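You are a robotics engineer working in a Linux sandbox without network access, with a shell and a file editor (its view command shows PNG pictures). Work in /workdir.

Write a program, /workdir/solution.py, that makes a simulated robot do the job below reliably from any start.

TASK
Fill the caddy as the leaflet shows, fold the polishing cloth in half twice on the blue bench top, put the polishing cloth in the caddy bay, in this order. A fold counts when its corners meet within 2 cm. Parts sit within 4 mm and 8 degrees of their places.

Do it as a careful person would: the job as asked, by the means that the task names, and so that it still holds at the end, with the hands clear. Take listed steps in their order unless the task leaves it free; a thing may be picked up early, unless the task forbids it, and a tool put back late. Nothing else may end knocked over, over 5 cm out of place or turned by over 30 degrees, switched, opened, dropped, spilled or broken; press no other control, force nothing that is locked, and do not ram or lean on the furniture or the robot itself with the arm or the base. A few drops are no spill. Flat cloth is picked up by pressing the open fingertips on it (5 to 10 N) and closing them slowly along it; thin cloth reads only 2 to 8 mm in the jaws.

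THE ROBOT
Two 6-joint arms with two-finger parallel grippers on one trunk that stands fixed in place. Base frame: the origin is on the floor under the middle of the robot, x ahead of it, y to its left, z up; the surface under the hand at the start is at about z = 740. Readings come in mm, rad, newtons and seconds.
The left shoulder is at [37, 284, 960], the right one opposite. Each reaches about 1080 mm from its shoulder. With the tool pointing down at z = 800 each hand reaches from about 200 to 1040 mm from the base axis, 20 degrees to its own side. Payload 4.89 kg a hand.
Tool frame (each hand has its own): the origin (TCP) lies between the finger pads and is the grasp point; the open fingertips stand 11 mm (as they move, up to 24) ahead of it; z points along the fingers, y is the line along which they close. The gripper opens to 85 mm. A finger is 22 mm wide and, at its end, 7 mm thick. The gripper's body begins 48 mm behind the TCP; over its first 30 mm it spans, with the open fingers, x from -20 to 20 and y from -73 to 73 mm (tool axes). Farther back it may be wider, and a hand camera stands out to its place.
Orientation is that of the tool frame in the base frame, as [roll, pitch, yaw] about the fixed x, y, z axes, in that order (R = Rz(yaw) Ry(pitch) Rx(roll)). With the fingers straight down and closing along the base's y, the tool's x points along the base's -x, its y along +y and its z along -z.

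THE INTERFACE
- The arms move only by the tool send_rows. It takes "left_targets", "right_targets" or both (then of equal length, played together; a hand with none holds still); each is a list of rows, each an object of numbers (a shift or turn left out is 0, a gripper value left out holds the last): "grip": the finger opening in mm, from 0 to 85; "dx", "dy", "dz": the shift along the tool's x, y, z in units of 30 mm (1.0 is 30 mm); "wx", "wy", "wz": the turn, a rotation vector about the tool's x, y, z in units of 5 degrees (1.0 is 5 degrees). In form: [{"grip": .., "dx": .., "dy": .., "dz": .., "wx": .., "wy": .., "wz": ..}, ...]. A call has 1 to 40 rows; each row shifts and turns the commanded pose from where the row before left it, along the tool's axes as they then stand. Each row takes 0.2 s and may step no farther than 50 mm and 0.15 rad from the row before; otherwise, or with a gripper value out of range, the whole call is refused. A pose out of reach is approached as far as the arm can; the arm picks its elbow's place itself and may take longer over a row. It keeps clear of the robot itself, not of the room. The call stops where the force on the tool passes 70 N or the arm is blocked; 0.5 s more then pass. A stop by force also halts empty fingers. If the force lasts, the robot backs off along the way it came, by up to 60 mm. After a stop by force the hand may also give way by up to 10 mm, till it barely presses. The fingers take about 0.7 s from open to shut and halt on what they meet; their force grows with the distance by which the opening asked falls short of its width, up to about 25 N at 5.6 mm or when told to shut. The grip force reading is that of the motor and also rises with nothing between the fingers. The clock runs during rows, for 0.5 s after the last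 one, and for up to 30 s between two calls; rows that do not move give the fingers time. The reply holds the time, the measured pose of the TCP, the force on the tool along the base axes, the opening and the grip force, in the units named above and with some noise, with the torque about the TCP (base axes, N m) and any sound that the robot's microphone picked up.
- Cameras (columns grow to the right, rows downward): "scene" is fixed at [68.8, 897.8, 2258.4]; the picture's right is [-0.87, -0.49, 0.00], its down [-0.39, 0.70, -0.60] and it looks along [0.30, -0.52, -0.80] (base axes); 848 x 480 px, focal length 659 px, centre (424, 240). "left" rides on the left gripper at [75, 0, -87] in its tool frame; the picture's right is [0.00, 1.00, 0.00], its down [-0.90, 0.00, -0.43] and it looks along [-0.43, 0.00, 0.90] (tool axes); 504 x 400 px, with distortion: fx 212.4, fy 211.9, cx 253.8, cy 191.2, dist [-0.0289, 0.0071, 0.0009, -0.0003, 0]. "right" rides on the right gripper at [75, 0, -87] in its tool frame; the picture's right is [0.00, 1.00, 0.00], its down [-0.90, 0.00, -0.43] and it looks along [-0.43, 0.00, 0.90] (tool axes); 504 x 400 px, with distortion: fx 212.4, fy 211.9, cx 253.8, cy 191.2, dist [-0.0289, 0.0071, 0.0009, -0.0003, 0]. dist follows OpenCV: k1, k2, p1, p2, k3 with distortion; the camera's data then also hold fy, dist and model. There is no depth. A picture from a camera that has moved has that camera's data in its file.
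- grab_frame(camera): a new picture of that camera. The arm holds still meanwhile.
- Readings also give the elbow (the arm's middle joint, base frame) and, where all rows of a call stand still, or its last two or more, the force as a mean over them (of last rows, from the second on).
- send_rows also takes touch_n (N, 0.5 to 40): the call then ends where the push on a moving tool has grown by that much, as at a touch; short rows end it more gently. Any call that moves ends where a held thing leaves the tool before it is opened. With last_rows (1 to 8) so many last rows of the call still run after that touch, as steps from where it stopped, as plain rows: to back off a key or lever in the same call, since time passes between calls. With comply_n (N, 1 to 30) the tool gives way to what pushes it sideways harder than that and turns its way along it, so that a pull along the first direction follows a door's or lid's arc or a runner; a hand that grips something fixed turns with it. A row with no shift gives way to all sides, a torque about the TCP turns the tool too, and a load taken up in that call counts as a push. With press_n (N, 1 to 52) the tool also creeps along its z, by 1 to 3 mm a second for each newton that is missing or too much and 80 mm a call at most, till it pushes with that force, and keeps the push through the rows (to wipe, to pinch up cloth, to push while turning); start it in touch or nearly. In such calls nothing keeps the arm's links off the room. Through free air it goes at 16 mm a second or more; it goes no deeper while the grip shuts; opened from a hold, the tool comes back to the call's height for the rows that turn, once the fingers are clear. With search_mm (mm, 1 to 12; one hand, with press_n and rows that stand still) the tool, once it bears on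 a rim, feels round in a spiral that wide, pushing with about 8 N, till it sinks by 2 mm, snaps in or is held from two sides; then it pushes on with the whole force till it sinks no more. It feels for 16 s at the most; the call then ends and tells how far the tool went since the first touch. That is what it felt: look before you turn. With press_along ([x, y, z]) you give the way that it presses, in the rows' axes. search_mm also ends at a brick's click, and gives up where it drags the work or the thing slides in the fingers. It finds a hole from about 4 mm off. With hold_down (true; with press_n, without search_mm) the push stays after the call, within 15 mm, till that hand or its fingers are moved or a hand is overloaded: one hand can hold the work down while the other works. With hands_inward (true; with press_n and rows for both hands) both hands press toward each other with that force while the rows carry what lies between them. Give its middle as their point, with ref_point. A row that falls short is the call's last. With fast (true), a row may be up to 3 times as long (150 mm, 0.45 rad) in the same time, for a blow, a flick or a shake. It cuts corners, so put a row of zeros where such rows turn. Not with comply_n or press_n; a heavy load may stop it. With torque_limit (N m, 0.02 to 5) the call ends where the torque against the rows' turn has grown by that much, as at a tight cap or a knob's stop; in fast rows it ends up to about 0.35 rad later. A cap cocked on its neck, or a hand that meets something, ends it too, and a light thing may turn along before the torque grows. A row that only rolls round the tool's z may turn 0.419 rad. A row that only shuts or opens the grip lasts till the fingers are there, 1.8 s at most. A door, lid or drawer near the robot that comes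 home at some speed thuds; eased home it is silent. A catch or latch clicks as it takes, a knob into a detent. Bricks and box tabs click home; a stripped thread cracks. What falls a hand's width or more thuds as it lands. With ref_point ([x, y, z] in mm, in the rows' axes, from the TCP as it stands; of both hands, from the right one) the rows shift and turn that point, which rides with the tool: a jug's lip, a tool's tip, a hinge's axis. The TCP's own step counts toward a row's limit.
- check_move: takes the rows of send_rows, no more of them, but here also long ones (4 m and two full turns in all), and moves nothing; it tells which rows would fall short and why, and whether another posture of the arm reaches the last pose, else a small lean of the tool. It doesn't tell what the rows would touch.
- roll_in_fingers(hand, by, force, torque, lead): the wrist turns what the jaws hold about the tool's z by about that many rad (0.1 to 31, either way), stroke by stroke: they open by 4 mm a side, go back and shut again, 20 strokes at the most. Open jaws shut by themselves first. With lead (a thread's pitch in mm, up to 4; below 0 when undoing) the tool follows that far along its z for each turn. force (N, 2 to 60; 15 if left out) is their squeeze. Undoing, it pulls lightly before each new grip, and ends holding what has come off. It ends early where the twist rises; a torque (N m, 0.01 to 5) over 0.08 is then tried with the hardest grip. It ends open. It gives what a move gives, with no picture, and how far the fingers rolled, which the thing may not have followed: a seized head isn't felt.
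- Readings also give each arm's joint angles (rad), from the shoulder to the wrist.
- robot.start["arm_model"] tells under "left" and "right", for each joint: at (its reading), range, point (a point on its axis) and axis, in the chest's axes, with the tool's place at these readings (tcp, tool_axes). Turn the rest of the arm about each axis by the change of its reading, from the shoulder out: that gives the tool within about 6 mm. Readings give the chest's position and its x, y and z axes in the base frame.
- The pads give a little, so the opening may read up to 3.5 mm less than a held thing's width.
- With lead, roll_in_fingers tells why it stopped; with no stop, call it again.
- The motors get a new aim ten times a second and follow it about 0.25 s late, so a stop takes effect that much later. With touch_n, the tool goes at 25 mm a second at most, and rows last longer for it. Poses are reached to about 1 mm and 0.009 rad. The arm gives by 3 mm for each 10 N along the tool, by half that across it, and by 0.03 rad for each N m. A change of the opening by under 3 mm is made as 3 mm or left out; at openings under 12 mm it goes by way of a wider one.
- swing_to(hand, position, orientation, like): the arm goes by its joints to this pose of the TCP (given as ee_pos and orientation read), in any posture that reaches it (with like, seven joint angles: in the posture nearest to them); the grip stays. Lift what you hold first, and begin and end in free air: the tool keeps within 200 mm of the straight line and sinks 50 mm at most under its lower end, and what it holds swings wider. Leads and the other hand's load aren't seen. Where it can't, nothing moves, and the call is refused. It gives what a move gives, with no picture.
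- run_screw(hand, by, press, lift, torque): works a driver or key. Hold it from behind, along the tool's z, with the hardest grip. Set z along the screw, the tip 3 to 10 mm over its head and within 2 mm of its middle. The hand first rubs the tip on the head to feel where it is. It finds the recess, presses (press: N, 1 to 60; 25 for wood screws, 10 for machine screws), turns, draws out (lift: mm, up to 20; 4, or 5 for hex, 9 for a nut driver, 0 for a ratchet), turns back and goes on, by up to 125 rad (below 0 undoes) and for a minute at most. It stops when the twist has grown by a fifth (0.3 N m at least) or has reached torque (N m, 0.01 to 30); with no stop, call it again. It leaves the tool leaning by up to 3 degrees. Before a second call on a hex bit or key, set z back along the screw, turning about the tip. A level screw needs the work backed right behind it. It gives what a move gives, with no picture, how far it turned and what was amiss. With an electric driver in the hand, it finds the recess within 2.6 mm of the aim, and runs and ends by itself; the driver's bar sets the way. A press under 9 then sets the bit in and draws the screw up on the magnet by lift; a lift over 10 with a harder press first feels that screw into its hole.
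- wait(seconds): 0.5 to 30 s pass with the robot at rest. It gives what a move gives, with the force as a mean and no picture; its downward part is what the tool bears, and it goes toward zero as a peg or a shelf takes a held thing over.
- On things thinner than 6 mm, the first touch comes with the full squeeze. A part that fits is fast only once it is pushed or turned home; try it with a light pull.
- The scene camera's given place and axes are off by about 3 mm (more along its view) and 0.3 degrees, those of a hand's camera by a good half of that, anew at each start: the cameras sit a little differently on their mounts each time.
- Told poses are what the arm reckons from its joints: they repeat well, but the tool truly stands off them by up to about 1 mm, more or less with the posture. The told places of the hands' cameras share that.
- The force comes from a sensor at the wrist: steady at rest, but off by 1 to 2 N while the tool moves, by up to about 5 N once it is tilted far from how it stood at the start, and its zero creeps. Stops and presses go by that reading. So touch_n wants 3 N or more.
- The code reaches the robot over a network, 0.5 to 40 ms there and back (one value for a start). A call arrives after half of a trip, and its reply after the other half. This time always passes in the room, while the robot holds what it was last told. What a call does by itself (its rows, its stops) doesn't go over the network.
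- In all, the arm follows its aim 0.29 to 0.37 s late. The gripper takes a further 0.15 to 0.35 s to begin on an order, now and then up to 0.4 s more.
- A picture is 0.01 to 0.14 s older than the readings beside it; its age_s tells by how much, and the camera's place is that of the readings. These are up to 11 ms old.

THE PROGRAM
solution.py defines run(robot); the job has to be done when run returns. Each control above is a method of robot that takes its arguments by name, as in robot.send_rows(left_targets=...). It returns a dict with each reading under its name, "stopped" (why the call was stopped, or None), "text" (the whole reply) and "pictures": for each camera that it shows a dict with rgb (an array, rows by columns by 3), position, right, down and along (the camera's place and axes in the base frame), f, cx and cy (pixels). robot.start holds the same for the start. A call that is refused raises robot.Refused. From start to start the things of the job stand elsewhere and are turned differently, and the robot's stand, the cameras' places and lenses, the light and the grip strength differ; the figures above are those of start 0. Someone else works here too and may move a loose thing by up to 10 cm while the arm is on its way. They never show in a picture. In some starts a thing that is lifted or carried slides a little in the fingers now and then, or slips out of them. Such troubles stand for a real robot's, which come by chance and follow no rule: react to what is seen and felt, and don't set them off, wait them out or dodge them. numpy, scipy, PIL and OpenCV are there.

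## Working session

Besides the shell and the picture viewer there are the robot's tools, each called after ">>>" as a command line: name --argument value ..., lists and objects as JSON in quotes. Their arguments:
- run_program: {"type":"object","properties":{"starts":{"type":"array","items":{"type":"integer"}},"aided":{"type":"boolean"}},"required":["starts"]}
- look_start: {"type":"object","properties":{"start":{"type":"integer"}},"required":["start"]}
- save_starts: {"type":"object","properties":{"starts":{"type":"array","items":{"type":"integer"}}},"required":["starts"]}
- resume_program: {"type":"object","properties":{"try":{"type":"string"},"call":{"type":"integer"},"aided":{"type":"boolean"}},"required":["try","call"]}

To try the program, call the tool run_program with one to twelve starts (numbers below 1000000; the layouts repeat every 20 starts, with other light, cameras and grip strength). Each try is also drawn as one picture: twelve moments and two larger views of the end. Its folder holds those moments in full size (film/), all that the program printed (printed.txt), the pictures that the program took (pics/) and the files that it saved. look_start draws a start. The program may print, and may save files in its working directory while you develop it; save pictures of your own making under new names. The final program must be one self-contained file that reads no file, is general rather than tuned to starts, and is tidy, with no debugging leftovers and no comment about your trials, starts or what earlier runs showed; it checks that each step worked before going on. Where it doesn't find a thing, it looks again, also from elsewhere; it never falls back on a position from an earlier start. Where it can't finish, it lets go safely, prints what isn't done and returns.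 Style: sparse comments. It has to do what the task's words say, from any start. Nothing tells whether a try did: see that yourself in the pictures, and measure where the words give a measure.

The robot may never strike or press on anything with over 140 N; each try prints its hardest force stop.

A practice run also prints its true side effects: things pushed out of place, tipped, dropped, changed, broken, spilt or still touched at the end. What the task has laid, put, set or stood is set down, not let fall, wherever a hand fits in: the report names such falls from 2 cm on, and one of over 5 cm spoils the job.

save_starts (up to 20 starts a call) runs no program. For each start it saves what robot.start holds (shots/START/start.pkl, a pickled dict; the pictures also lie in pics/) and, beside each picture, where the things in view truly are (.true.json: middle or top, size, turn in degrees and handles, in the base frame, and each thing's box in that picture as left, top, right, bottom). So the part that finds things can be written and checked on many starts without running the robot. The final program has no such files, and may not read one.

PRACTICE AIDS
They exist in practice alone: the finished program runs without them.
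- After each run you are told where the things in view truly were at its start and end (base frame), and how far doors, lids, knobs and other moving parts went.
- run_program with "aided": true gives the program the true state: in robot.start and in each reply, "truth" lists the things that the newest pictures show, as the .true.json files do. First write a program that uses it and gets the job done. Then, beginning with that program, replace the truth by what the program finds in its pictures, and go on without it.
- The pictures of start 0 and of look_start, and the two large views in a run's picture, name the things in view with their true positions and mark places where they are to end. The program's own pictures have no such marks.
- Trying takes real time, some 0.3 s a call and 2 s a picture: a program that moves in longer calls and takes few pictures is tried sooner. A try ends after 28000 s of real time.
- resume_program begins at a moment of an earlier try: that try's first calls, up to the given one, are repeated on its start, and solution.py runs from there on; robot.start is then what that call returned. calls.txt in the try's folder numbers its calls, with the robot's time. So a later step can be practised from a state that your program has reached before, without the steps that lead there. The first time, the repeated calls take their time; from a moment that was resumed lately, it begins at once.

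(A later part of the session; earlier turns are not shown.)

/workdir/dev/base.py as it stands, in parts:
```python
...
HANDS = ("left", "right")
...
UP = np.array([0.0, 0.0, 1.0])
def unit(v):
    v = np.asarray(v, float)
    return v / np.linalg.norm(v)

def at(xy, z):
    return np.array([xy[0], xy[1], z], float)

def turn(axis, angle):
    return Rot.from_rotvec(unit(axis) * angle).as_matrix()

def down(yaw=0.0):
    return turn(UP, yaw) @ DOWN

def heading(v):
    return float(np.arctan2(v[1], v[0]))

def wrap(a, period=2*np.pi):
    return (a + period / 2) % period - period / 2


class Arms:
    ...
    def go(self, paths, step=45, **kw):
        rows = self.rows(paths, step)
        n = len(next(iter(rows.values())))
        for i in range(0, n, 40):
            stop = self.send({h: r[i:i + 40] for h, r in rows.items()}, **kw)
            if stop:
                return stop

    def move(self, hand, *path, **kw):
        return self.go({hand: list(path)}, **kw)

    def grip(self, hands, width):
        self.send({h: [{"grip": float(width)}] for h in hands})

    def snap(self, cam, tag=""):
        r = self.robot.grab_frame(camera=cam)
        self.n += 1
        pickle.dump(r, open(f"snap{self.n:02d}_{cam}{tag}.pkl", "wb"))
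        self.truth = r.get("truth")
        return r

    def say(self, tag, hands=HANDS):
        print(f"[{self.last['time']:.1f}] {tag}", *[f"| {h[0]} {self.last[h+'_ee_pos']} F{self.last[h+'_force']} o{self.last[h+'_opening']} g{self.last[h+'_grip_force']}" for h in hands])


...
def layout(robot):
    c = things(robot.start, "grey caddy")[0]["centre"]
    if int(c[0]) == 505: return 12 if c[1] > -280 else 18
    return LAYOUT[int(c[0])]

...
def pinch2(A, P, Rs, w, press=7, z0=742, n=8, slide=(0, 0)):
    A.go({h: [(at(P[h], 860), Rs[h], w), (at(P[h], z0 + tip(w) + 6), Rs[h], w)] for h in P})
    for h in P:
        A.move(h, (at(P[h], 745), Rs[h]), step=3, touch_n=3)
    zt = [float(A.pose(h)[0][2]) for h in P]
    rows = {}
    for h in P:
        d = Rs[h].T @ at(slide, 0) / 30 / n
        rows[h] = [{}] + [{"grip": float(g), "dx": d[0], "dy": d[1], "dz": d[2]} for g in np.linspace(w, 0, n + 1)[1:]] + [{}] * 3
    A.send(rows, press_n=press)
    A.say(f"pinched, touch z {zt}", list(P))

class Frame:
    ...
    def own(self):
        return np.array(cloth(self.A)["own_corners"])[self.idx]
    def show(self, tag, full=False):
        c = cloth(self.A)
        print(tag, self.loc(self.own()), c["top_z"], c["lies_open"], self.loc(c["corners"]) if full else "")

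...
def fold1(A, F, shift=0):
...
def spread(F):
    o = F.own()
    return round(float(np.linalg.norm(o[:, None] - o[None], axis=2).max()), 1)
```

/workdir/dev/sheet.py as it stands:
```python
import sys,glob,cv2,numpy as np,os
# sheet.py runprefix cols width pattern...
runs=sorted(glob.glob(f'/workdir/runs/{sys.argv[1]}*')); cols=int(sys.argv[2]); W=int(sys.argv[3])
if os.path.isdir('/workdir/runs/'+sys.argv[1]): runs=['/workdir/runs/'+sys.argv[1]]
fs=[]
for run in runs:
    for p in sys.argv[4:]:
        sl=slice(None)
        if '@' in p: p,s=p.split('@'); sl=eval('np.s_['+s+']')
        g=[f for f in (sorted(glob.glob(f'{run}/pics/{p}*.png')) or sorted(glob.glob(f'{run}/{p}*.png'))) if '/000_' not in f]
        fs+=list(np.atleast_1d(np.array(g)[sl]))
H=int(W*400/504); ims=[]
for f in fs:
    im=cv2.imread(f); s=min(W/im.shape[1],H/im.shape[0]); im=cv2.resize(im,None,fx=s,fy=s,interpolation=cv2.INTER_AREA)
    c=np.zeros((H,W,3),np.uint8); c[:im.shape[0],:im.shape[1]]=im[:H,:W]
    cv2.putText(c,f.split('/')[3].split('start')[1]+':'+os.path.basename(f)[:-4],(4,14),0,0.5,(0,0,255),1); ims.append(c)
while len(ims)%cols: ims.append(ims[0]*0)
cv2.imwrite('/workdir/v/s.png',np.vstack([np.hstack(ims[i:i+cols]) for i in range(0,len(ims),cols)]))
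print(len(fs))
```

>>> run_program --starts '[14,18,12,10]' --aided true

```text
start 14: the program ran to its end; ended at 82 s after 30 calls; force stops 0; side effects: none; picture: runs/005_start14/film.png
truly, at the start (base frame, mm): grey caddy middle [552.0, -279.0, 755.0], turned 4.0 degrees; polish bottle middle [737.0, -206.0, 789.0], turned 61.0 degrees; felt dauber middle [769.0, 299.0, 772.0], turned 84.0 degrees; felt dauber middle [636.0, 317.0, 772.0], turned 51.0 degrees; hole gauge middle [706.0, -339.0, 771.0], turned 4.0 degrees; polishing cloth middle [575.0, 49.0, 741.0], its own corners [[454.0, 238.0, 741.0], [388.0, -73.0, 741.0], [696.0, -135.0, 741.0], [762.0, 170.0, 742.0]], 99% lying open; blue bench top top [670.0, 0.0, 740.0], turned 90.0 degrees; caddy bay top [555.0, -312.0, 744.0], turned -176.0 degrees; leaflet middle [889.0, -26.0, 873.0], turned -87.0 degrees
truly, at the end (base frame, mm): grey caddy middle [552.0, -279.0, 755.0], turned 4.0 degrees; polish bottle middle [737.0, -206.0, 789.0], turned 61.0 degrees; felt dauber middle [769.0, 299.0, 772.0], turned 84.0 degrees; felt dauber middle [636.0, 317.0, 772.0], turned 51.0 degrees; polishing cloth middle [570.0, 18.0, 755.0], its own corners [[447.0, 102.0, 741.0], [529.0, -8.0, 742.0], [645.0, 52.0, 742.0], [575.0, 96.0, 741.0]], 33% lying open; blue bench top top [670.0, 0.0, 740.0], turned 90.0 degrees; caddy bay top [555.0, -312.0, 744.0], turned -176.0 degrees; leaflet middle [889.0, -26.0, 873.0], turned -87.0 degrees
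[16.6] pinched, touch z [762.6, 763.0] | l [604.6, 183.7, 765.6] F[0.6, 1.0, 6.6] o2.4 g24.0 | r [546.3, -83.7, 766.0] F[-0.6, -0.8, 7.2] o4.8 g2.5
fold1 [[-110,163,3],[-112,-157,2],[-103,160,1],[-105,-157,1]] 757.0 0.51 [[-112,-157,2],[42,-156,14],[44,154,15],[-110,163,3]]
[41.6] pinched, touch z [758.6, 758.3] | l [491.5, 69.7, 767.1] F[0.4, -0.5, 7.3] o5.2 g14.3 | r [600.2, 46.4, 767.5] F[-1.1, -0.4, 7.7] o4.1 g24.3
pinched [[-110,131,3],[-109,-120,2],[-106,128,1],[-105,-121,1]] 774.0 0.4 
[46.0] up | l [508.8, 146.4, 932.2] F[-0.3, -0.3, 0.1] o4.3 g23.7 | r [616.9, 124.2, 932.9] F[-0.3, 0.0, 0.6] o4.1 g23.4
up [[-112,88,42],[-79,66,46],[-101,82,39],[-78,75,40]] 938.0 0.08 
fold2 [[-109,73,1],[-70,21,1],[-108,60,1],[-70,43,1]] 784.0 0.28 [[-106,-83,1],[40,-100,12],[49,64,1],[-109,73,1]]
SPREAD 65.3
[70.2] pinched, touch z [770.7] | r [543.8, -35.4, 770.0] F[-0.6, -0.5, 7.7] o3.2 g23.6
[74.1] up | l [610.3, 350.2, 950.8] F[0.1, 0.7, 0.1] o30.4 g0.2 | r [571.2, 92.0, 947.2] F[-0.8, 0.6, -0.6] o3.2 g24.0
up [[-73,26,32],[-63,19,84],[-11,47,1],[34,36,14]] 947.0 0.13 
carried [[-136,24,1],[-33,-66,2],[-9,45,1],[68,16,2]] 794.0 0.33 [[-136,24,1],[-71,-121,2],[81,-28,8],[54,76,19]]
SPREAD 204.2

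start 18: the program ran to its end; ended at 90 s after 30 calls; force stops 0; side effects: none; picture: runs/005_start18/film.png
truly, at the start (base frame, mm): grey caddy middle [505.0, -315.0, 755.0], turned -84.0 degrees; polish bottle middle [834.0, -279.0, 789.0], turned -164.0 degrees; felt dauber middle [590.0, 316.0, 772.0], turned 87.0 degrees; felt dauber middle [669.0, 411.0, 772.0], turned 136.0 degrees; hole gauge middle [723.0, -240.0, 771.0], turned 107.0 degrees; polishing cloth middle [564.0, 31.0, 741.0], its own corners [[447.0, 224.0, 741.0], [374.0, -86.0, 741.0], [681.0, -156.0, 741.0], [754.0, 148.0, 742.0]], 99% lying open; blue bench top top [670.0, 0.0, 740.0], turned 90.0 degrees; caddy bay top [473.0, -318.0, 744.0], turned 96.0 degrees; leaflet middle [889.0, 101.0, 873.0], turned -87.0 degrees
truly, at the end (base frame, mm): grey caddy middle [505.0, -315.0, 755.0], turned -84.0 degrees; polish bottle middle [834.0, -279.0, 789.0], turned -164.0 degrees; felt dauber middle [590.0, 316.0, 772.0], turned 87.0 degrees; felt dauber middle [669.0, 411.0, 772.0], turned 136.0 degrees; polishing cloth middle [511.0, -20.0, 748.0], its own corners [[450.0, 79.0, 742.0], [462.0, 39.0, 741.0], [465.0, 70.0, 741.0], [450.0, 76.0, 741.0]], 26% lying open; blue bench top top [670.0, 0.0, 740.0], turned 90.0 degrees; caddy bay top [473.0, -318.0, 744.0], turned 96.0 degrees; leaflet middle [889.0, 101.0, 873.0], turned -87.0 degrees
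[12.3] pinched, touch z [762.8, 763.2] | l [596.9, 166.0, 765.4] F[-1.7, 0.8, 9.3] o2.3 g39.4 | r [532.9, -101.2, 766.0] F[0.2, -1.3, 6.8] o2.3 g40.1
fold1 [[-99,168,3],[-113,-150,1],[-98,162,1],[-105,-153,1]] 762.0 0.51 [[-113,-150,1],[41,-156,13],[43,149,1],[-99,168,3]]
[43.3] pinched, touch z [754.9, 754.9] | l [490.8, 54.8, 767.9] F[3.1, -0.3, 7.8] o6.4 g20.2 | r [588.1, 29.3, 768.0] F[-2.2, 1.1, 7.6] o3.5 g40.5
pinched [[-113,112,3],[-115,-100,1],[-107,119,1],[-103,-119,1]] 767.0 0.38 
[47.6] up | l [510.1, 133.5, 932.1] F[1.6, 0.1, -0.6] o5.2 g39.8 | r [609.4, 106.2, 932.3] F[-0.3, -0.4, -0.1] o3.2 g39.7
up [[-123,107,62],[-115,75,61],[-119,102,62],[-102,78,40]] 932.0 0.08 
fold2 [[-119,63,2],[-117,24,1],[-118,57,1],[-98,66,1]] 774.0 0.26 [[-114,-85,3],[40,-81,9],[36,56,9],[-119,63,2]]
SPREAD 45.6
[77.2] pinched, touch z [762.6] | r [507.4, -34.3, 767.9] F[1.1, 0.2, 7.1] o8.4 g9.4
[81.1] up | l [617.9, 332.5, 950.3] F[-0.1, 0.4, -0.8] o30.4 g0.0 | r [540.2, 89.2, 946.1] F[1.0, -0.2, -0.5] o4.3 g40.1
up [[-122,70,75],[-101,45,82],[-121,46,74],[-105,48,65]] 953.0 0.08 
carried [[-122,19,2],[-101,-17,1],[-121,16,1],[-105,14,1]] 773.0 0.26 [[-99,-149,13],[36,-138,11],[35,20,6],[-122,19,2]]
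SPREAD 41.8

start 12: the program ran to its end; ended at 88 s after 30 calls; force stops 0; side effects: none; picture: runs/005_start12/film.png
truly, at the start (base frame, mm): grey caddy middle [505.0, -255.0, 755.0], turned -19.0 degrees; polish bottle middle [760.0, -222.0, 789.0], turned 37.0 degrees; felt dauber middle [748.0, 405.0, 772.0], turned 113.0 degrees; felt dauber middle [432.0, 440.0, 772.0], turned 121.0 degrees; hole gauge middle [693.0, -194.0, 771.0], turned 157.0 degrees; polishing cloth middle [508.0, 136.0, 741.0], its own corners [[351.0, 296.0, 741.0], [351.0, -22.0, 741.0], [665.0, -20.0, 741.0], [667.0, 293.0, 742.0]], 97% lying open; blue bench top top [620.0, 50.0, 740.0], turned 90.0 degrees; caddy bay top [494.0, -285.0, 744.0], turned 161.0 degrees; leaflet middle [859.0, 50.0, 873.0], turned -90.0 degrees
truly, at the end (base frame, mm): grey caddy middle [505.0, -255.0, 755.0], turned -19.0 degrees; polish bottle middle [760.0, -222.0, 789.0], turned 37.0 degrees; felt dauber middle [748.0, 405.0, 772.0], turned 113.0 degrees; felt dauber middle [432.0, 440.0, 772.0], turned 121.0 degrees; hole gauge middle [693.0, -194.0, 771.0], turned 157.0 degrees; polishing cloth middle [477.0, 98.0, 751.0], its own corners [[401.0, 180.0, 742.0], [422.0, 140.0, 741.0], [422.0, 192.0, 741.0], [405.0, 177.0, 741.0]], 25% lying open; blue bench top top [620.0, 50.0, 740.0], turned 90.0 degrees; caddy bay top [494.0, -285.0, 744.0], turned 161.0 degrees; leaflet middle [859.0, 50.0, 873.0], turned -90.0 degrees
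[17.4] pinched, touch z [762.7, 762.3] | l [509.8, 274.1, 765.6] F[-0.3, -1.3, 7.3] o2.8 g27.4 | r [508.2, -0.3, 765.2] F[0.8, 0.9, 8.2] o2.8 g16.0
fold1 [[-103,166,3],[-112,-152,1],[-99,162,1],[-104,-155,1]] 757.0 0.52 [[-112,-152,1],[42,-157,15],[52,150,11],[-103,166,3]]
[47.6] pinched, touch z [757.8, 757.5] | l [425.6, 141.9, 766.8] F[2.2, 0.2, 7.7] o4.4 g31.2 | r [536.7, 139.1, 766.7] F[-1.3, -0.1, 6.9] o4.0 g10.7
pinched [[-103,135,3],[-113,-113,2],[-101,131,1],[-114,-111,1]] 773.0 0.4 
[51.9] up | l [427.8, 221.0, 933.2] F[0.6, -0.4, -0.1] o4.4 g30.7 | r [538.4, 219.0, 930.7] F[-0.6, 0.3, -0.7] o4.0 g10.7
up [[-111,94,45],[-110,72,46],[-103,81,44],[-109,77,44]] 939.0 0.07 
fold2 [[-105,80,2],[-109,35,1],[-103,73,1],[-106,47,2]] 782.0 0.25 [[-107,-76,1],[30,-80,34],[51,67,1],[-105,80,2]]
SPREAD 45.2
[75.9] pinched, touch z [762.7] | r [477.7, 59.6, 767.3] F[0.0, -0.1, 6.1] o3.2 g30.5
[79.8] up | l [489.5, 440.0, 950.4] F[-0.1, 0.3, 0.1] o30.4 g0.1 | r [480.2, 190.1, 946.9] F[-0.2, -0.8, -1.0] o3.2 g30.5
up [[-90,90,55],[-94,28,66],[-101,74,58],[-91,53,37]] 955.0 0.09 
carried [[-108,43,2],[-87,3,1],[-104,40,1],[-87,55,1]] 781.0 0.25 [[-98,-122,22],[22,-116,11],[48,35,9],[-108,43,2]]
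SPREAD 52.0

start 10: the program ran to its end; ended at 81 s after 30 calls; force stops 0; side effects: none; picture: runs/005_start10/film.png
truly, at the start (base frame, mm): grey caddy middle [582.0, -380.0, 755.0], turned -29.0 degrees; polish bottle middle [780.0, -424.0, 789.0], turned -14.0 degrees; felt dauber middle [636.0, 333.0, 772.0], turned 163.0 degrees; felt dauber middle [789.0, 242.0, 772.0], turned -28.0 degrees; hole gauge middle [770.0, -254.0, 771.0], turned -159.0 degrees; polishing cloth middle [587.0, 38.0, 741.0], its own corners [[486.0, 239.0, 741.0], [388.0, -63.0, 741.0], [688.0, -158.0, 741.0], [786.0, 139.0, 742.0]], 99% lying open; blue bench top top [720.0, -50.0, 740.0], turned 90.0 degrees; caddy bay top [566.0, -408.0, 744.0], turned 151.0 degrees; leaflet middle [935.0, -33.0, 873.0], turned -95.0 degrees
truly, at the end (base frame, mm): grey caddy middle [582.0, -380.0, 755.0], turned -29.0 degrees; polish bottle middle [780.0, -424.0, 789.0], turned -14.0 degrees; felt dauber middle [636.0, 333.0, 772.0], turned 163.0 degrees; felt dauber middle [789.0, 242.0, 772.0], turned -28.0 degrees; polishing cloth middle [543.0, 11.0, 747.0], its own corners [[482.0, 113.0, 741.0], [491.0, 85.0, 741.0], [502.0, 93.0, 742.0], [529.0, 85.0, 741.0]], 29% lying open; blue bench top top [720.0, -50.0, 740.0], turned 90.0 degrees; caddy bay top [566.0, -408.0, 744.0], turned 151.0 degrees; leaflet middle [935.0, -33.0, 873.0], turned -95.0 degrees
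[13.1] pinched, touch z [762.9, 762.5] | l [630.9, 170.1, 765.6] F[-0.1, 1.6, 6.0] o2.2 g39.9 | r [544.6, -91.6, 765.5] F[-0.4, -0.9, 7.4] o2.2 g40.0
fold1 [[-109,164,3],[-115,-154,3],[-102,162,1],[-107,-155,1]] 756.0 0.51 [[-115,-154,3],[40,-155,14],[46,154,14],[-109,164,3]]
[39.8] pinched, touch z [761.9, 761.2] | l [515.1, 66.6, 767.7] F[0.4, -1.5, 7.1] o4.1 g39.7 | r [601.5, 37.1, 767.5] F[-1.9, -1.0, 8.8] o3.7 g36.8
pinched [[-113,131,3],[-113,-123,3],[-106,130,1],[-107,-122,1]] 773.0 0.41 
[44.1] up | l [543.1, 141.9, 931.7] F[-0.9, -0.7, -0.7] o4.1 g39.4 | r [627.2, 111.8, 931.2] F[-0.4, -0.2, -0.2] o3.7 g37.0
up [[-111,92,41],[-107,72,41],[-105,77,39],[-103,75,39]] 938.0 0.07 
fold2 [[-116,72,1],[-103,40,1],[-112,67,1],[-101,42,2]] 776.0 0.27 [[-111,-97,13],[39,-84,18],[43,71,1],[-116,72,1]]
SPREAD 35.1
[68.0] pinched, touch z [762.4] | r [528.1, -36.2, 768.0] F[-0.7, -0.4, 6.3] o3.3 g39.7
[71.9] up | l [657.9, 334.1, 950.4] F[-0.4, -0.6, -0.1] o30.0 g0.0 | r [568.3, 87.7, 948.0] F[0.0, -0.2, -0.3] o3.3 g39.9
up [[-100,26,42],[-91,20,48],[-83,40,18],[-85,31,50]] 943.0 0.09 
carried [[-123,38,1],[-105,14,1],[-69,26,1],[-97,25,2]] 772.0 0.29 [[-104,-127,1],[44,-119,10],[40,48,9],[-123,38,1]]
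SPREAD 54.7
```

```bash
cd /workdir; python3 dev/sheet.py 005 4 380 '*'
```

```text
16
```

View /workdir/v/s.png

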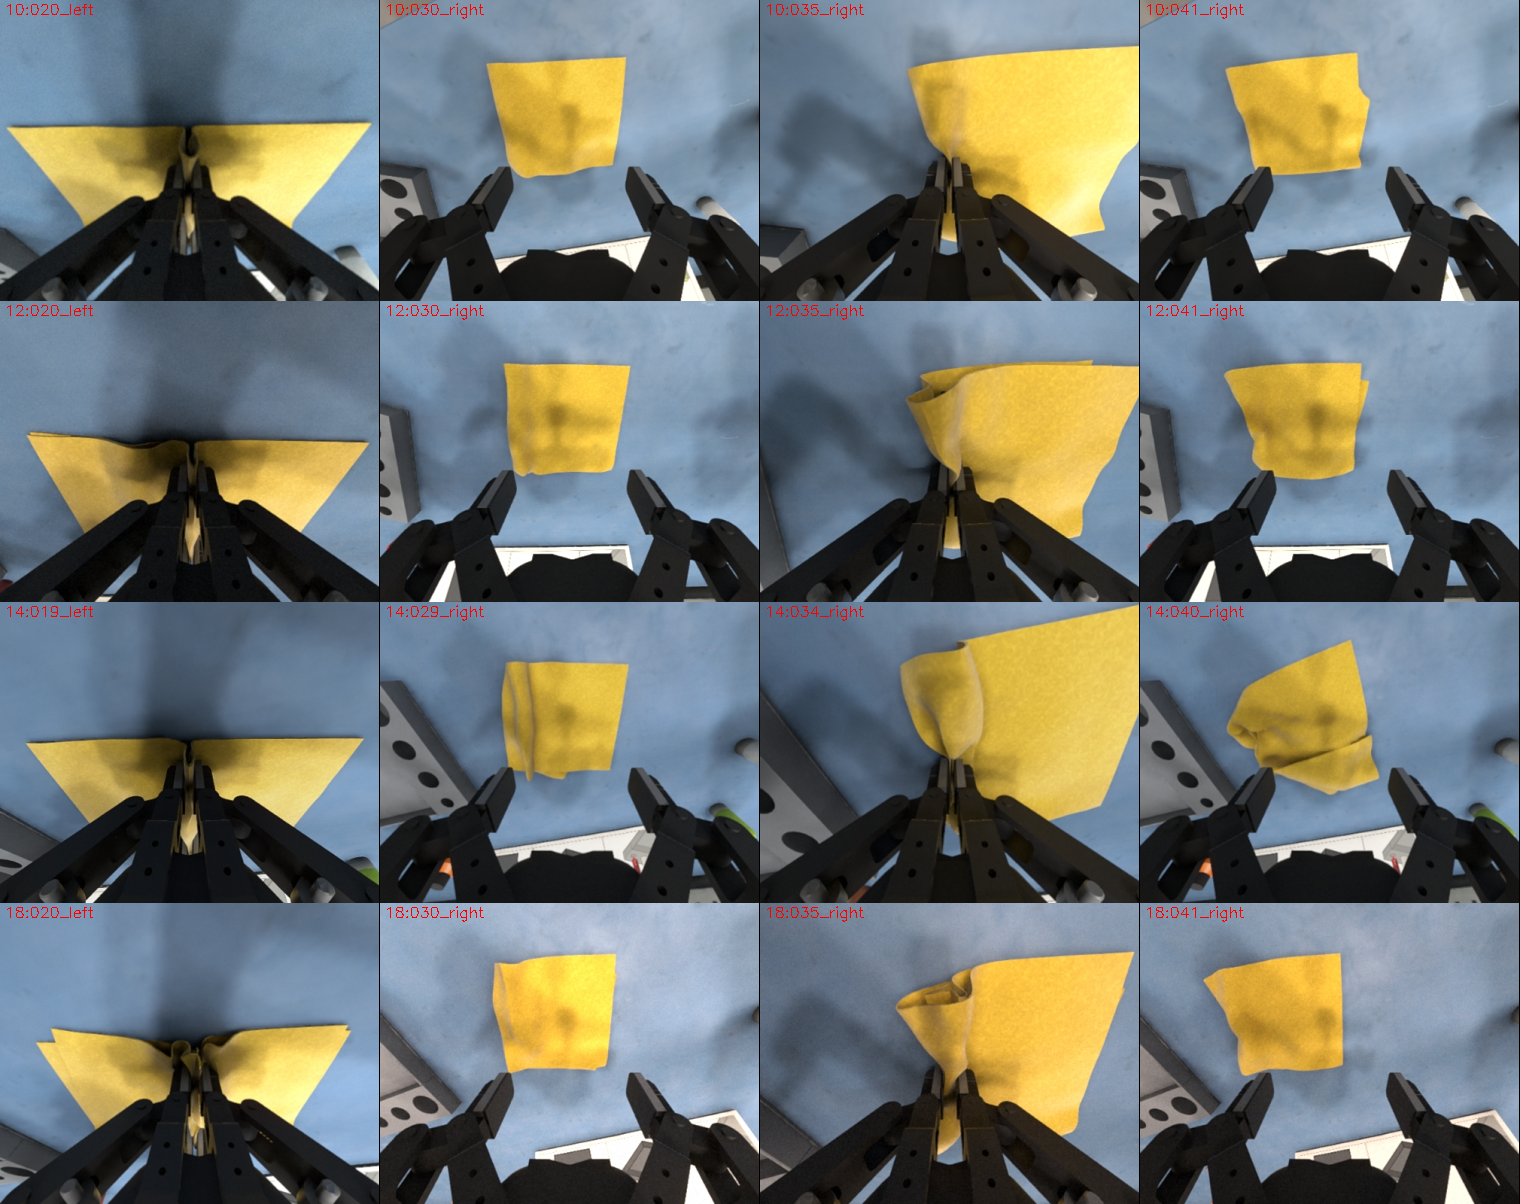

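```bash
cd /workdir; cat >> dev/base.py <<'EOF'
def lay2(A, Rs, d, H, D, lean=0.0, zl=750, step=12, w=22):
    # fingertips go from H above the low height, D along d
    ax = np.cross(UP, at(d, 0))
    T = {h: (A.pose(h)[0] + 24 * A.pose(h)[1][:, 2])[:2] for h in Rs}
    def pose(h, s, z, a):
        R = turn(ax, a) @ Rs[h]
        return at(T[h] + d * s, z) - 24 * R[:, 2], R
    pts = [(0, H, 0), (0.25 * H, 0.92 * H, 0.1), (0.6 * H, 0.6 * H, 0.4), (0.9 * H, 0.25 * H, 0.8), (1.1 * H, 0.06 * H, 1), (D, 0, 1)]
    A.go({h: [pose(h, s, zl + z, lean * k) for s, z, k in pts] for h in Rs}, step=step)
    return {h: pose(h, D, zl, lean) for h in Rs}

def fold2(A, F, tilt, w, off, lean, D, bias=0):
    o = F.own()[:, :2]
    v = unit(o[0] + o[2] - o[1] - o[3]); u = np.array([v[1], -v[0]]); yaw = heading(u)
    c = o.mean(0) + 77 * u + bias * v
    T = turn([0, 1, 0], -np.radians(tilt))
    Rs = {"left": down(yaw) @ T, "right": down(yaw + np.pi) @ T}
    P = {"left": c - off * u, "right": c + off * u}
    A.go({"left": [(at(P["left"] + 100 * v - 30 * u, 870), Rs["left"])], "right": [(at(P["right"] - 100 * v + 30 * u, 870), Rs["right"])]})
    pinch2(A, P, Rs, w, z0=748)
    A.go({h: [(at(P[h], 800), Rs[h]), (at(P[h], 915), Rs[h]), (at(P[h] + 120 * v, 915), Rs[h])] for h in HANDS}, step=15)
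    F.show("up")
    E = lay2(A, Rs, -v, 112, D, lean, 752)
    F.show("laid")
    A.grip(HANDS, 22)
    A.go({h: [(E[h][0] + at(-v * 25, 15), E[h][1]), (E[h][0] + at(-v * 50, 110), Rs[h])] for h in HANDS}, step=15)
    A.move("left", (at(c + 300 * v, 950), down(yaw)))
    A.move("right", (at(c, 900), down(yaw + 1.5), 85), (at(c, 880), down(yaw), 85))
    A.snap("right"); F.show("fold2", True); print("SPREAD", spread(F))
    return u, v, c

EOF
cat > dev/exp5.py <<'EOF'
def run(robot):
    A = Arms(robot); F = Frame(A); u, v, m = F.u, F.v, F.m
    V = {14: 0, 18: 1, 12: 2, 10: 3, 2: 4, 7: 5}[layout(robot)]
    fold1(A, F, 40)
    u, v, c = fold2(A, F, 8, [65, 65, 65, 58, 58, 58][V], 52, [0.6, 0.6, 0.3, 0.6, 0.6, 0][V], 185)
    o = F.own()[:, :2].mean(0)
    # grip point, inward direction, opening
    g, inw, w, H, D = [(o + 77 * u - 140 * v, v, 60, 115, 160),
              (o + 77 * u - 22 * v, -v, 60, 100, 140),
              (o + 28 * unit(u - v), unit(u - v), 70, 150, 200),
              (o + 22 * u - 70 * v, u, 60, 100, 140),
              (o + 77 * u - 150 * v, v, 45, 120, 160),
              (o + 45 * unit(u - v), unit(u - v), 60, 140, 190)][V]
    print("variant", V)
    R = {"right": down(0.5 + wrap(heading(inw) - np.pi / 2 - 0.5, np.pi))}
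    pinch2(A, {"right": g}, R, w, z0=755)
    F.show("pinched"); A.snap("right")
    A.move("right", (at(g + 20 * inw, 830), R["right"]), (at(g + (D - 20) * inw, 810 + H), R["right"]), step=15)
    A.move("left", (at(g + (D - 20) * inw + 260 * v, 900), down(heading(-v)) @ turn([0, 1, 0], -0.6), 85))
    A.say("up", ["right"]); F.show("up"); A.snap("left")
    A.move("left", (at(c + 380 * v, 950), down(0)))
    E = lay2(A, R, -inw, H, D, 0.35, 752)["right"]
    A.grip(["right"], 26)
    A.move("right", (E[0] + at(-inw * 20, 15), E[1]), (E[0] + at(-inw * 30, 80), R["right"]), (at(c, 880), down(heading(u)), 85), step=15)
    A.snap("right"); F.show("carried", True); print("SPREAD", spread(F))
EOF
sed -i 's/    A.say(f"pinched, touch z {zt}", list(P))/    print("pinch", zt, [A.opening(h) for h in P])/' dev/base.py
cat dev/base.py dev/exp5.py > solution.py
```

```text
(no output)
```

>>> run_program --starts '[14,18,12,10,2,7]' --aided true

```text
start 14: the program ran to its end; ended at 95 s after 32 calls; force stops 0; side effects: none; picture: runs/006_start14/film.png
truly, at the start (base frame, mm): grey caddy middle [552.0, -279.0, 755.0], turned 4.0 degrees; polish bottle middle [737.0, -206.0, 789.0], turned 61.0 degrees; felt dauber middle [769.0, 299.0, 772.0], turned 84.0 degrees; felt dauber middle [636.0, 317.0, 772.0], turned 51.0 degrees; hole gauge middle [706.0, -339.0, 771.0], turned 4.0 degrees; polishing cloth middle [575.0, 49.0, 741.0], its own corners [[454.0, 238.0, 741.0], [388.0, -73.0, 741.0], [696.0, -135.0, 741.0], [762.0, 170.0, 742.0]], 99% lying open; blue bench top top [670.0, 0.0, 740.0], turned 90.0 degrees; caddy bay top [555.0, -312.0, 744.0], turned -176.0 degrees; leaflet middle [889.0, -26.0, 873.0], turned -87.0 degrees
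truly, at the end (base frame, mm): grey caddy middle [552.0, -279.0, 755.0], turned 4.0 degrees; polish bottle middle [737.0, -206.0, 789.0], turned 61.0 degrees; felt dauber middle [769.0, 299.0, 772.0], turned 84.0 degrees; felt dauber middle [636.0, 317.0, 772.0], turned 51.0 degrees; hole gauge middle [706.0, -339.0, 771.0], turned 4.0 degrees; polishing cloth middle [554.0, 35.0, 750.0], its own corners [[531.0, 133.0, 744.0], [596.0, 132.0, 741.0], [535.0, 137.0, 741.0], [530.0, 138.0, 741.0]], 25% lying open; blue bench top top [670.0, 0.0, 740.0], turned 90.0 degrees; leaflet middle [889.0, -26.0, 873.0], turned -87.0 degrees
pinch [762.6, 763.0] [2.4, 4.8]
pinch [761.7, 761.0] [5.6, 8.8]
up [[-107,125,19],[-112,110,22],[-102,120,17],[-111,111,16]] 916.0 0.07 
laid [[-109,67,2],[-105,56,1],[-101,69,2],[-103,67,1]] 774.0 0.24 
fold2 [[-81,102,3],[-86,87,1],[-78,100,2],[-81,98,1]] 769.0 0.26 [[-127,-48,1],[22,-80,22],[71,53,8],[-81,102,3]]
SPREAD 15.4
variant 0
pinch [762.7] [11.6]
pinched [[-84,77,3],[-89,64,1],[-83,77,2],[-84,75,1]] 768.0 0.21 
[81.1] up | r [591.0, 144.2, 920.4] F[-0.2, -0.5, -0.8] o11.2 g21.8
up [[-56,111,25],[-1,100,1],[-56,109,18],[-55,108,14]] 918.0 0.11 
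carried [[-60,72,4],[4,85,1],[-62,77,1],[-57,77,1]] 777.0 0.25 [[-116,-43,3],[25,-97,13],[91,-6,2],[-62,77,1]]
SPREAD 66.3

start 18: the program ran to its end; ended at 90 s after 32 calls; force stops 0; side effects: none; picture: runs/006_start18/film.png
truly, at the start (base frame, mm): grey caddy middle [505.0, -315.0, 755.0], turned -84.0 degrees; polish bottle middle [834.0, -279.0, 789.0], turned -164.0 degrees; felt dauber middle [590.0, 316.0, 772.0], turned 87.0 degrees; felt dauber middle [669.0, 411.0, 772.0], turned 136.0 degrees; hole gauge middle [723.0, -240.0, 771.0], turned 107.0 degrees; polishing cloth middle [564.0, 31.0, 741.0], its own corners [[447.0, 224.0, 741.0], [374.0, -86.0, 741.0], [681.0, -156.0, 741.0], [754.0, 148.0, 742.0]], 99% lying open; blue bench top top [670.0, 0.0, 740.0], turned 90.0 degrees; caddy bay top [473.0, -318.0, 744.0], turned 96.0 degrees; leaflet middle [889.0, 101.0, 873.0], turned -87.0 degrees
truly, at the end (base frame, mm): grey caddy middle [505.0, -315.0, 755.0], turned -84.0 degrees; polish bottle middle [834.0, -279.0, 789.0], turned -164.0 degrees; felt dauber middle [590.0, 316.0, 772.0], turned 87.0 degrees; felt dauber middle [669.0, 411.0, 772.0], turned 136.0 degrees; hole gauge middle [723.0, -240.0, 771.0], turned 107.0 degrees; polishing cloth middle [554.0, 40.0, 750.0], its own corners [[521.0, 154.0, 741.0], [479.0, 86.0, 741.0], [501.0, 116.0, 741.0], [517.0, 98.0, 742.0]], 24% lying open; blue bench top top [670.0, 0.0, 740.0], turned 90.0 degrees; caddy bay top [473.0, -318.0, 744.0], turned 96.0 degrees; leaflet middle [889.0, 101.0, 873.0], turned -87.0 degrees
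pinch [762.8, 763.2] [2.3, 2.3]
pinch [761.2, 761.3] [3.2, 4.1]
up [[-107,129,20],[-103,102,31],[-100,120,18],[-107,104,21]] 918.0 0.1 
laid [[-111,67,3],[-113,10,1],[-104,66,1],[-101,36,1]] 777.0 0.24 
fold2 [[-79,86,2],[-97,24,1],[-72,84,1],[-74,53,1]] 779.0 0.27 [[-114,-78,13],[28,-99,1],[73,49,13],[-79,86,2]]
SPREAD 65.2
variant 1
pinch [763.3] [6.7]
pinched [[-57,87,7],[-96,39,1],[-65,86,2],[-70,67,1]] 779.0 0.22 
[76.6] up | r [539.5, -45.8, 906.3] F[0.3, 0.2, 0.1] o3.2 g39.7
up [[-56,-48,131],[-96,20,1],[-71,-53,117],[-79,53,1]] 904.0 0.24 
carried [[-70,108,1],[-95,32,1],[-61,53,2],[-81,67,1]] 783.0 0.24 [[-81,-78,1],[69,-45,33],[44,87,9],[-70,108,1]]
SPREAD 79.9

start 12: the program ran to its end; ended at 100 s after 32 calls; force stops 0; side effects: none; picture: runs/006_start12/film.png
truly, at the start (base frame, mm): grey caddy middle [505.0, -255.0, 755.0], turned -19.0 degrees; polish bottle middle [760.0, -222.0, 789.0], turned 37.0 degrees; felt dauber middle [748.0, 405.0, 772.0], turned 113.0 degrees; felt dauber middle [432.0, 440.0, 772.0], turned 121.0 degrees; hole gauge middle [693.0, -194.0, 771.0], turned 157.0 degrees; polishing cloth middle [508.0, 136.0, 741.0], its own corners [[351.0, 296.0, 741.0], [351.0, -22.0, 741.0], [665.0, -20.0, 741.0], [667.0, 293.0, 742.0]], 97% lying open; blue bench top top [620.0, 50.0, 740.0], turned 90.0 degrees; caddy bay top [494.0, -285.0, 744.0], turned 161.0 degrees; leaflet middle [859.0, 50.0, 873.0], turned -90.0 degrees
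truly, at the end (base frame, mm): grey caddy middle [505.0, -255.0, 755.0], turned -19.0 degrees; polish bottle middle [760.0, -222.0, 789.0], turned 37.0 degrees; felt dauber middle [748.0, 405.0, 772.0], turned 113.0 degrees; felt dauber middle [432.0, 440.0, 772.0], turned 121.0 degrees; hole gauge middle [693.0, -194.0, 771.0], turned 157.0 degrees; polishing cloth middle [456.0, 120.0, 748.0], its own corners [[421.0, 202.0, 741.0], [388.0, 136.0, 741.0], [387.0, 155.0, 742.0], [433.0, 179.0, 741.0]], 28% lying open; blue bench top top [620.0, 50.0, 740.0], turned 90.0 degrees; caddy bay top [494.0, -285.0, 744.0], turned 161.0 degrees; leaflet middle [859.0, 50.0, 873.0], turned -90.0 degrees
pinch [762.7, 762.3] [2.4, 2.8]
pinch [761.0, 761.8] [4.0, 4.0]
up [[-106,133,20],[-98,104,28],[-97,131,18],[-109,116,24]] 918.0 0.11 
laid [[-111,67,1],[-102,41,1],[-101,66,1],[-110,54,2]] 780.0 0.22 
fold2 [[-99,65,1],[-95,37,1],[-90,64,1],[-99,52,1]] 777.0 0.26 [[-112,-95,18],[29,-98,33],[54,50,17],[-99,65,1]]
SPREAD 28.3
variant 2
pinch [760.7] [7.6]
pinched [[-76,42,1],[-103,46,1],[-73,45,1],[-86,42,1]] 776.0 0.23 
[86.1] up | r [560.0, 44.1, 956.2] F[0.1, 0.9, -0.8] o3.6 g29.4
up [[54,-89,185],[-83,-42,1],[53,-86,173],[-85,-22,1]] 954.0 0.18 
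carried [[-88,65,1],[-120,-1,1],[-76,42,1],[-122,18,2]] 787.0 0.28 [[-100,84,14],[-121,-103,14],[33,-74,17],[25,73,7]]
SPREAD 73.8

start 10: the program ran to its end; ended at 106 s after 32 calls; force stops 0; side effects: none; picture: runs/006_start10/film.png
truly, at the start (base frame, mm): grey caddy middle [582.0, -380.0, 755.0], turned -29.0 degrees; polish bottle middle [780.0, -424.0, 789.0], turned -14.0 degrees; felt dauber middle [636.0, 333.0, 772.0], turned 163.0 degrees; felt dauber middle [789.0, 242.0, 772.0], turned -28.0 degrees; hole gauge middle [770.0, -254.0, 771.0], turned -159.0 degrees; polishing cloth middle [587.0, 38.0, 741.0], its own corners [[486.0, 239.0, 741.0], [388.0, -63.0, 741.0], [688.0, -158.0, 741.0], [786.0, 139.0, 742.0]], 99% lying open; blue bench top top [720.0, -50.0, 740.0], turned 90.0 degrees; caddy bay top [566.0, -408.0, 744.0], turned 151.0 degrees; leaflet middle [935.0, -33.0, 873.0], turned -95.0 degrees
truly, at the end (base frame, mm): grey caddy middle [582.0, -380.0, 755.0], turned -29.0 degrees; polish bottle middle [780.0, -424.0, 789.0], turned -14.0 degrees; felt dauber middle [636.0, 333.0, 772.0], turned 163.0 degrees; felt dauber middle [789.0, 242.0, 772.0], turned -28.0 degrees; polishing cloth middle [527.0, 47.0, 750.0], its own corners [[465.0, 144.0, 741.0], [445.0, 93.0, 741.0], [479.0, 128.0, 741.0], [479.0, 142.0, 741.0]], 25% lying open; blue bench top top [720.0, -50.0, 740.0], turned 90.0 degrees; leaflet middle [935.0, -33.0, 873.0], turned -95.0 degrees
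pinch [762.9, 762.5] [2.2, 2.2]
pinch [763.6, 762.7] [6.7, 9.6]
up [[-110,158,22],[-122,123,19],[-102,129,12],[-100,93,1]] 904.0 0.11 
laid [[-114,70,6],[-118,66,1],[-104,73,3],[-93,73,1]] 780.0 0.25 
fold2 [[-114,70,6],[-118,66,1],[-104,73,3],[-93,73,1]] 778.0 0.26 [[-111,-73,1],[38,-76,23],[47,58,15],[-118,66,1]]
SPREAD 26.1
variant 3
pinch [762.5] [5.9]
pinched [[-125,48,13],[-136,64,1],[-119,61,3],[-112,72,1]] 777.0 0.25 
[91.7] up | r [618.1, 26.9, 906.1] F[-0.1, 0.1, -0.3] o3.3 g40.4
up [[8,60,156],[-113,6,18],[-4,49,145],[-95,27,2]] 910.0 0.17 
carried [[-148,62,1],[-152,7,1],[-134,64,1],[-130,51,1]] 788.0 0.25 [[-116,-98,1],[26,-64,38],[10,64,1],[-148,62,1]]
SPREAD 59.6

start 2: the program ran to its end; ended at 88 s after 32 calls; force stops 0; side effects: none; picture: runs/006_start2/film.png
truly, at the start (base frame, mm): grey caddy middle [754.0, -399.0, 755.0], turned 88.0 degrees; polish bottle middle [827.0, -137.0, 789.0], turned 21.0 degrees; felt dauber middle [794.0, 311.0, 772.0], turned 8.0 degrees; felt dauber middle [867.0, 311.0, 772.0], turned 19.0 degrees; hole gauge middle [715.0, -220.0, 771.0], turned -31.0 degrees; polishing cloth middle [750.0, 79.0, 741.0], its own corners [[620.0, 263.0, 741.0], [569.0, -51.0, 741.0], [879.0, -100.0, 741.0], [932.0, 209.0, 742.0]], 99% lying open; blue bench top top [820.0, 50.0, 740.0], turned 90.0 degrees; caddy bay top [786.0, -401.0, 744.0], turned -92.0 degrees
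truly, at the end (base frame, mm): grey caddy middle [754.0, -399.0, 755.0], turned 88.0 degrees; polish bottle middle [814.0, -195.0, 760.0], turned -13.0 degrees; felt dauber middle [794.0, 311.0, 772.0], turned 8.0 degrees; felt dauber middle [867.0, 311.0, 772.0], turned 19.0 degrees; hole gauge middle [715.0, -220.0, 771.0], turned -31.0 degrees; polishing cloth middle [710.0, -12.0, 752.0], its own corners [[696.0, 65.0, 750.0], [770.0, 101.0, 746.0], [695.0, 76.0, 745.0], [702.0, 57.0, 745.0]], 25% lying open; blue bench top top [820.0, 50.0, 740.0], turned 90.0 degrees; leaflet middle [1035.0, 48.0, 873.0], turned -91.0 degrees
pinch [763.2, 763.1] [2.3, 2.3]
pinch [763.5, 763.0] [3.5, 3.2]
up [[-118,30,28],[-125,9,27],[-106,12,16],[-127,10,19]] 912.0 0.07 
laid [[-96,-27,6],[-105,-36,1],[-84,-20,3],[-101,-18,1]] 781.0 0.23 
fold2 [[-65,20,6],[-77,16,1],[-51,23,3],[-67,32,1]] 762.0 0.27 [[-140,-118,13],[-1,-177,12],[69,-57,13],[-67,32,1]]
SPREAD 26.2
variant 4
pinch [766.2] [7.5]
pinched [[-64,-1,6],[-78,-3,1],[-50,2,3],[-68,12,1]] 770.0 0.23 
[73.5] up | r [763.5, 89.2, 925.3] F[-0.3, -1.0, -0.1] o5.2 g29.5
up [[-14,0,30],[-23,27,1],[-8,-1,29],[-23,-8,5]] 913.0 0.11 
carried [[-51,-24,10],[16,24,6],[-44,-31,5],[-54,-13,5]] 772.0 0.25 [[-119,-107,20],[11,-171,3],[79,-66,12],[16,24,6]]
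SPREAD 82.4

start 7: the program ran to its end; ended at 93 s after 32 calls; force stops 0; side effects: none; picture: runs/006_start7/film.png
truly, at the start (base frame, mm): grey caddy middle [599.0, -231.0, 755.0], turned -62.0 degrees; polish bottle middle [901.0, -98.0, 789.0], turned 137.0 degrees; felt dauber middle [763.0, 364.0, 772.0], turned -79.0 degrees; felt dauber middle [840.0, 361.0, 772.0], turned -126.0 degrees; hole gauge middle [797.0, -82.0, 771.0], turned -82.0 degrees; polishing cloth middle [644.0, 174.0, 741.0], its own corners [[528.0, 367.0, 741.0], [454.0, 58.0, 741.0], [759.0, -14.0, 741.0], [835.0, 290.0, 742.0]], 99% lying open; blue bench top top [770.0, 100.0, 740.0], turned 90.0 degrees; caddy bay top [570.0, -247.0, 744.0], turned 118.0 degrees; leaflet middle [987.0, 161.0, 873.0], turned -93.0 degrees
truly, at the end (base frame, mm): grey caddy middle [599.0, -231.0, 755.0], turned -62.0 degrees; polish bottle middle [901.0, -98.0, 789.0], turned 137.0 degrees; felt dauber middle [763.0, 364.0, 772.0], turned -79.0 degrees; felt dauber middle [840.0, 361.0, 772.0], turned -126.0 degrees; hole gauge middle [797.0, -82.0, 771.0], turned -82.0 degrees; polishing cloth middle [590.0, 110.0, 755.0], its own corners [[586.0, 168.0, 741.0], [536.0, 113.0, 741.0], [606.0, 193.0, 741.0], [587.0, 158.0, 741.0]], 25% lying open; blue bench top top [770.0, 100.0, 740.0], turned 90.0 degrees; caddy bay top [570.0, -247.0, 744.0], turned 118.0 degrees; leaflet middle [987.0, 161.0, 873.0], turned -93.0 degrees
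pinch [762.6, 762.5] [2.4, 2.4]
pinch [763.2, 762.4] [6.7, 3.6]
up [[-102,91,19],[-100,55,17],[-93,75,12],[-68,26,1]] 907.0 0.1 
laid [[-94,8,1],[-94,-5,1],[-87,5,1],[-54,24,1]] 771.0 0.25 
fold2 [[-88,5,2],[-89,-6,1],[-82,4,1],[-50,23,1]] 769.0 0.27 [[-111,-146,2],[24,-170,21],[77,-35,12],[-88,5,2]]
SPREAD 48.5
variant 5
pinch [762.6] [5.3]
pinched [[-61,-14,2],[-71,-17,1],[-61,-16,1],[-56,-9,6]] 773.0 0.23 
[78.8] up | r [680.4, 15.3, 944.0] F[-0.2, 0.2, -0.9] o5.3 g39.5
up [[61,-139,164],[-45,-124,1],[59,-142,159],[54,-115,157]] 947.0 0.15 
carried [[-55,-21,1],[-90,-86,1],[-51,-30,1],[-41,8,1]] 800.0 0.25 [[-93,-176,1],[10,-163,17],[29,9,1],[-113,-31,6]]
SPREAD 106.3
```

```bash
cd /workdir; python3 dev/sheet.py 006 4 330 '*'
```

```text
24
```

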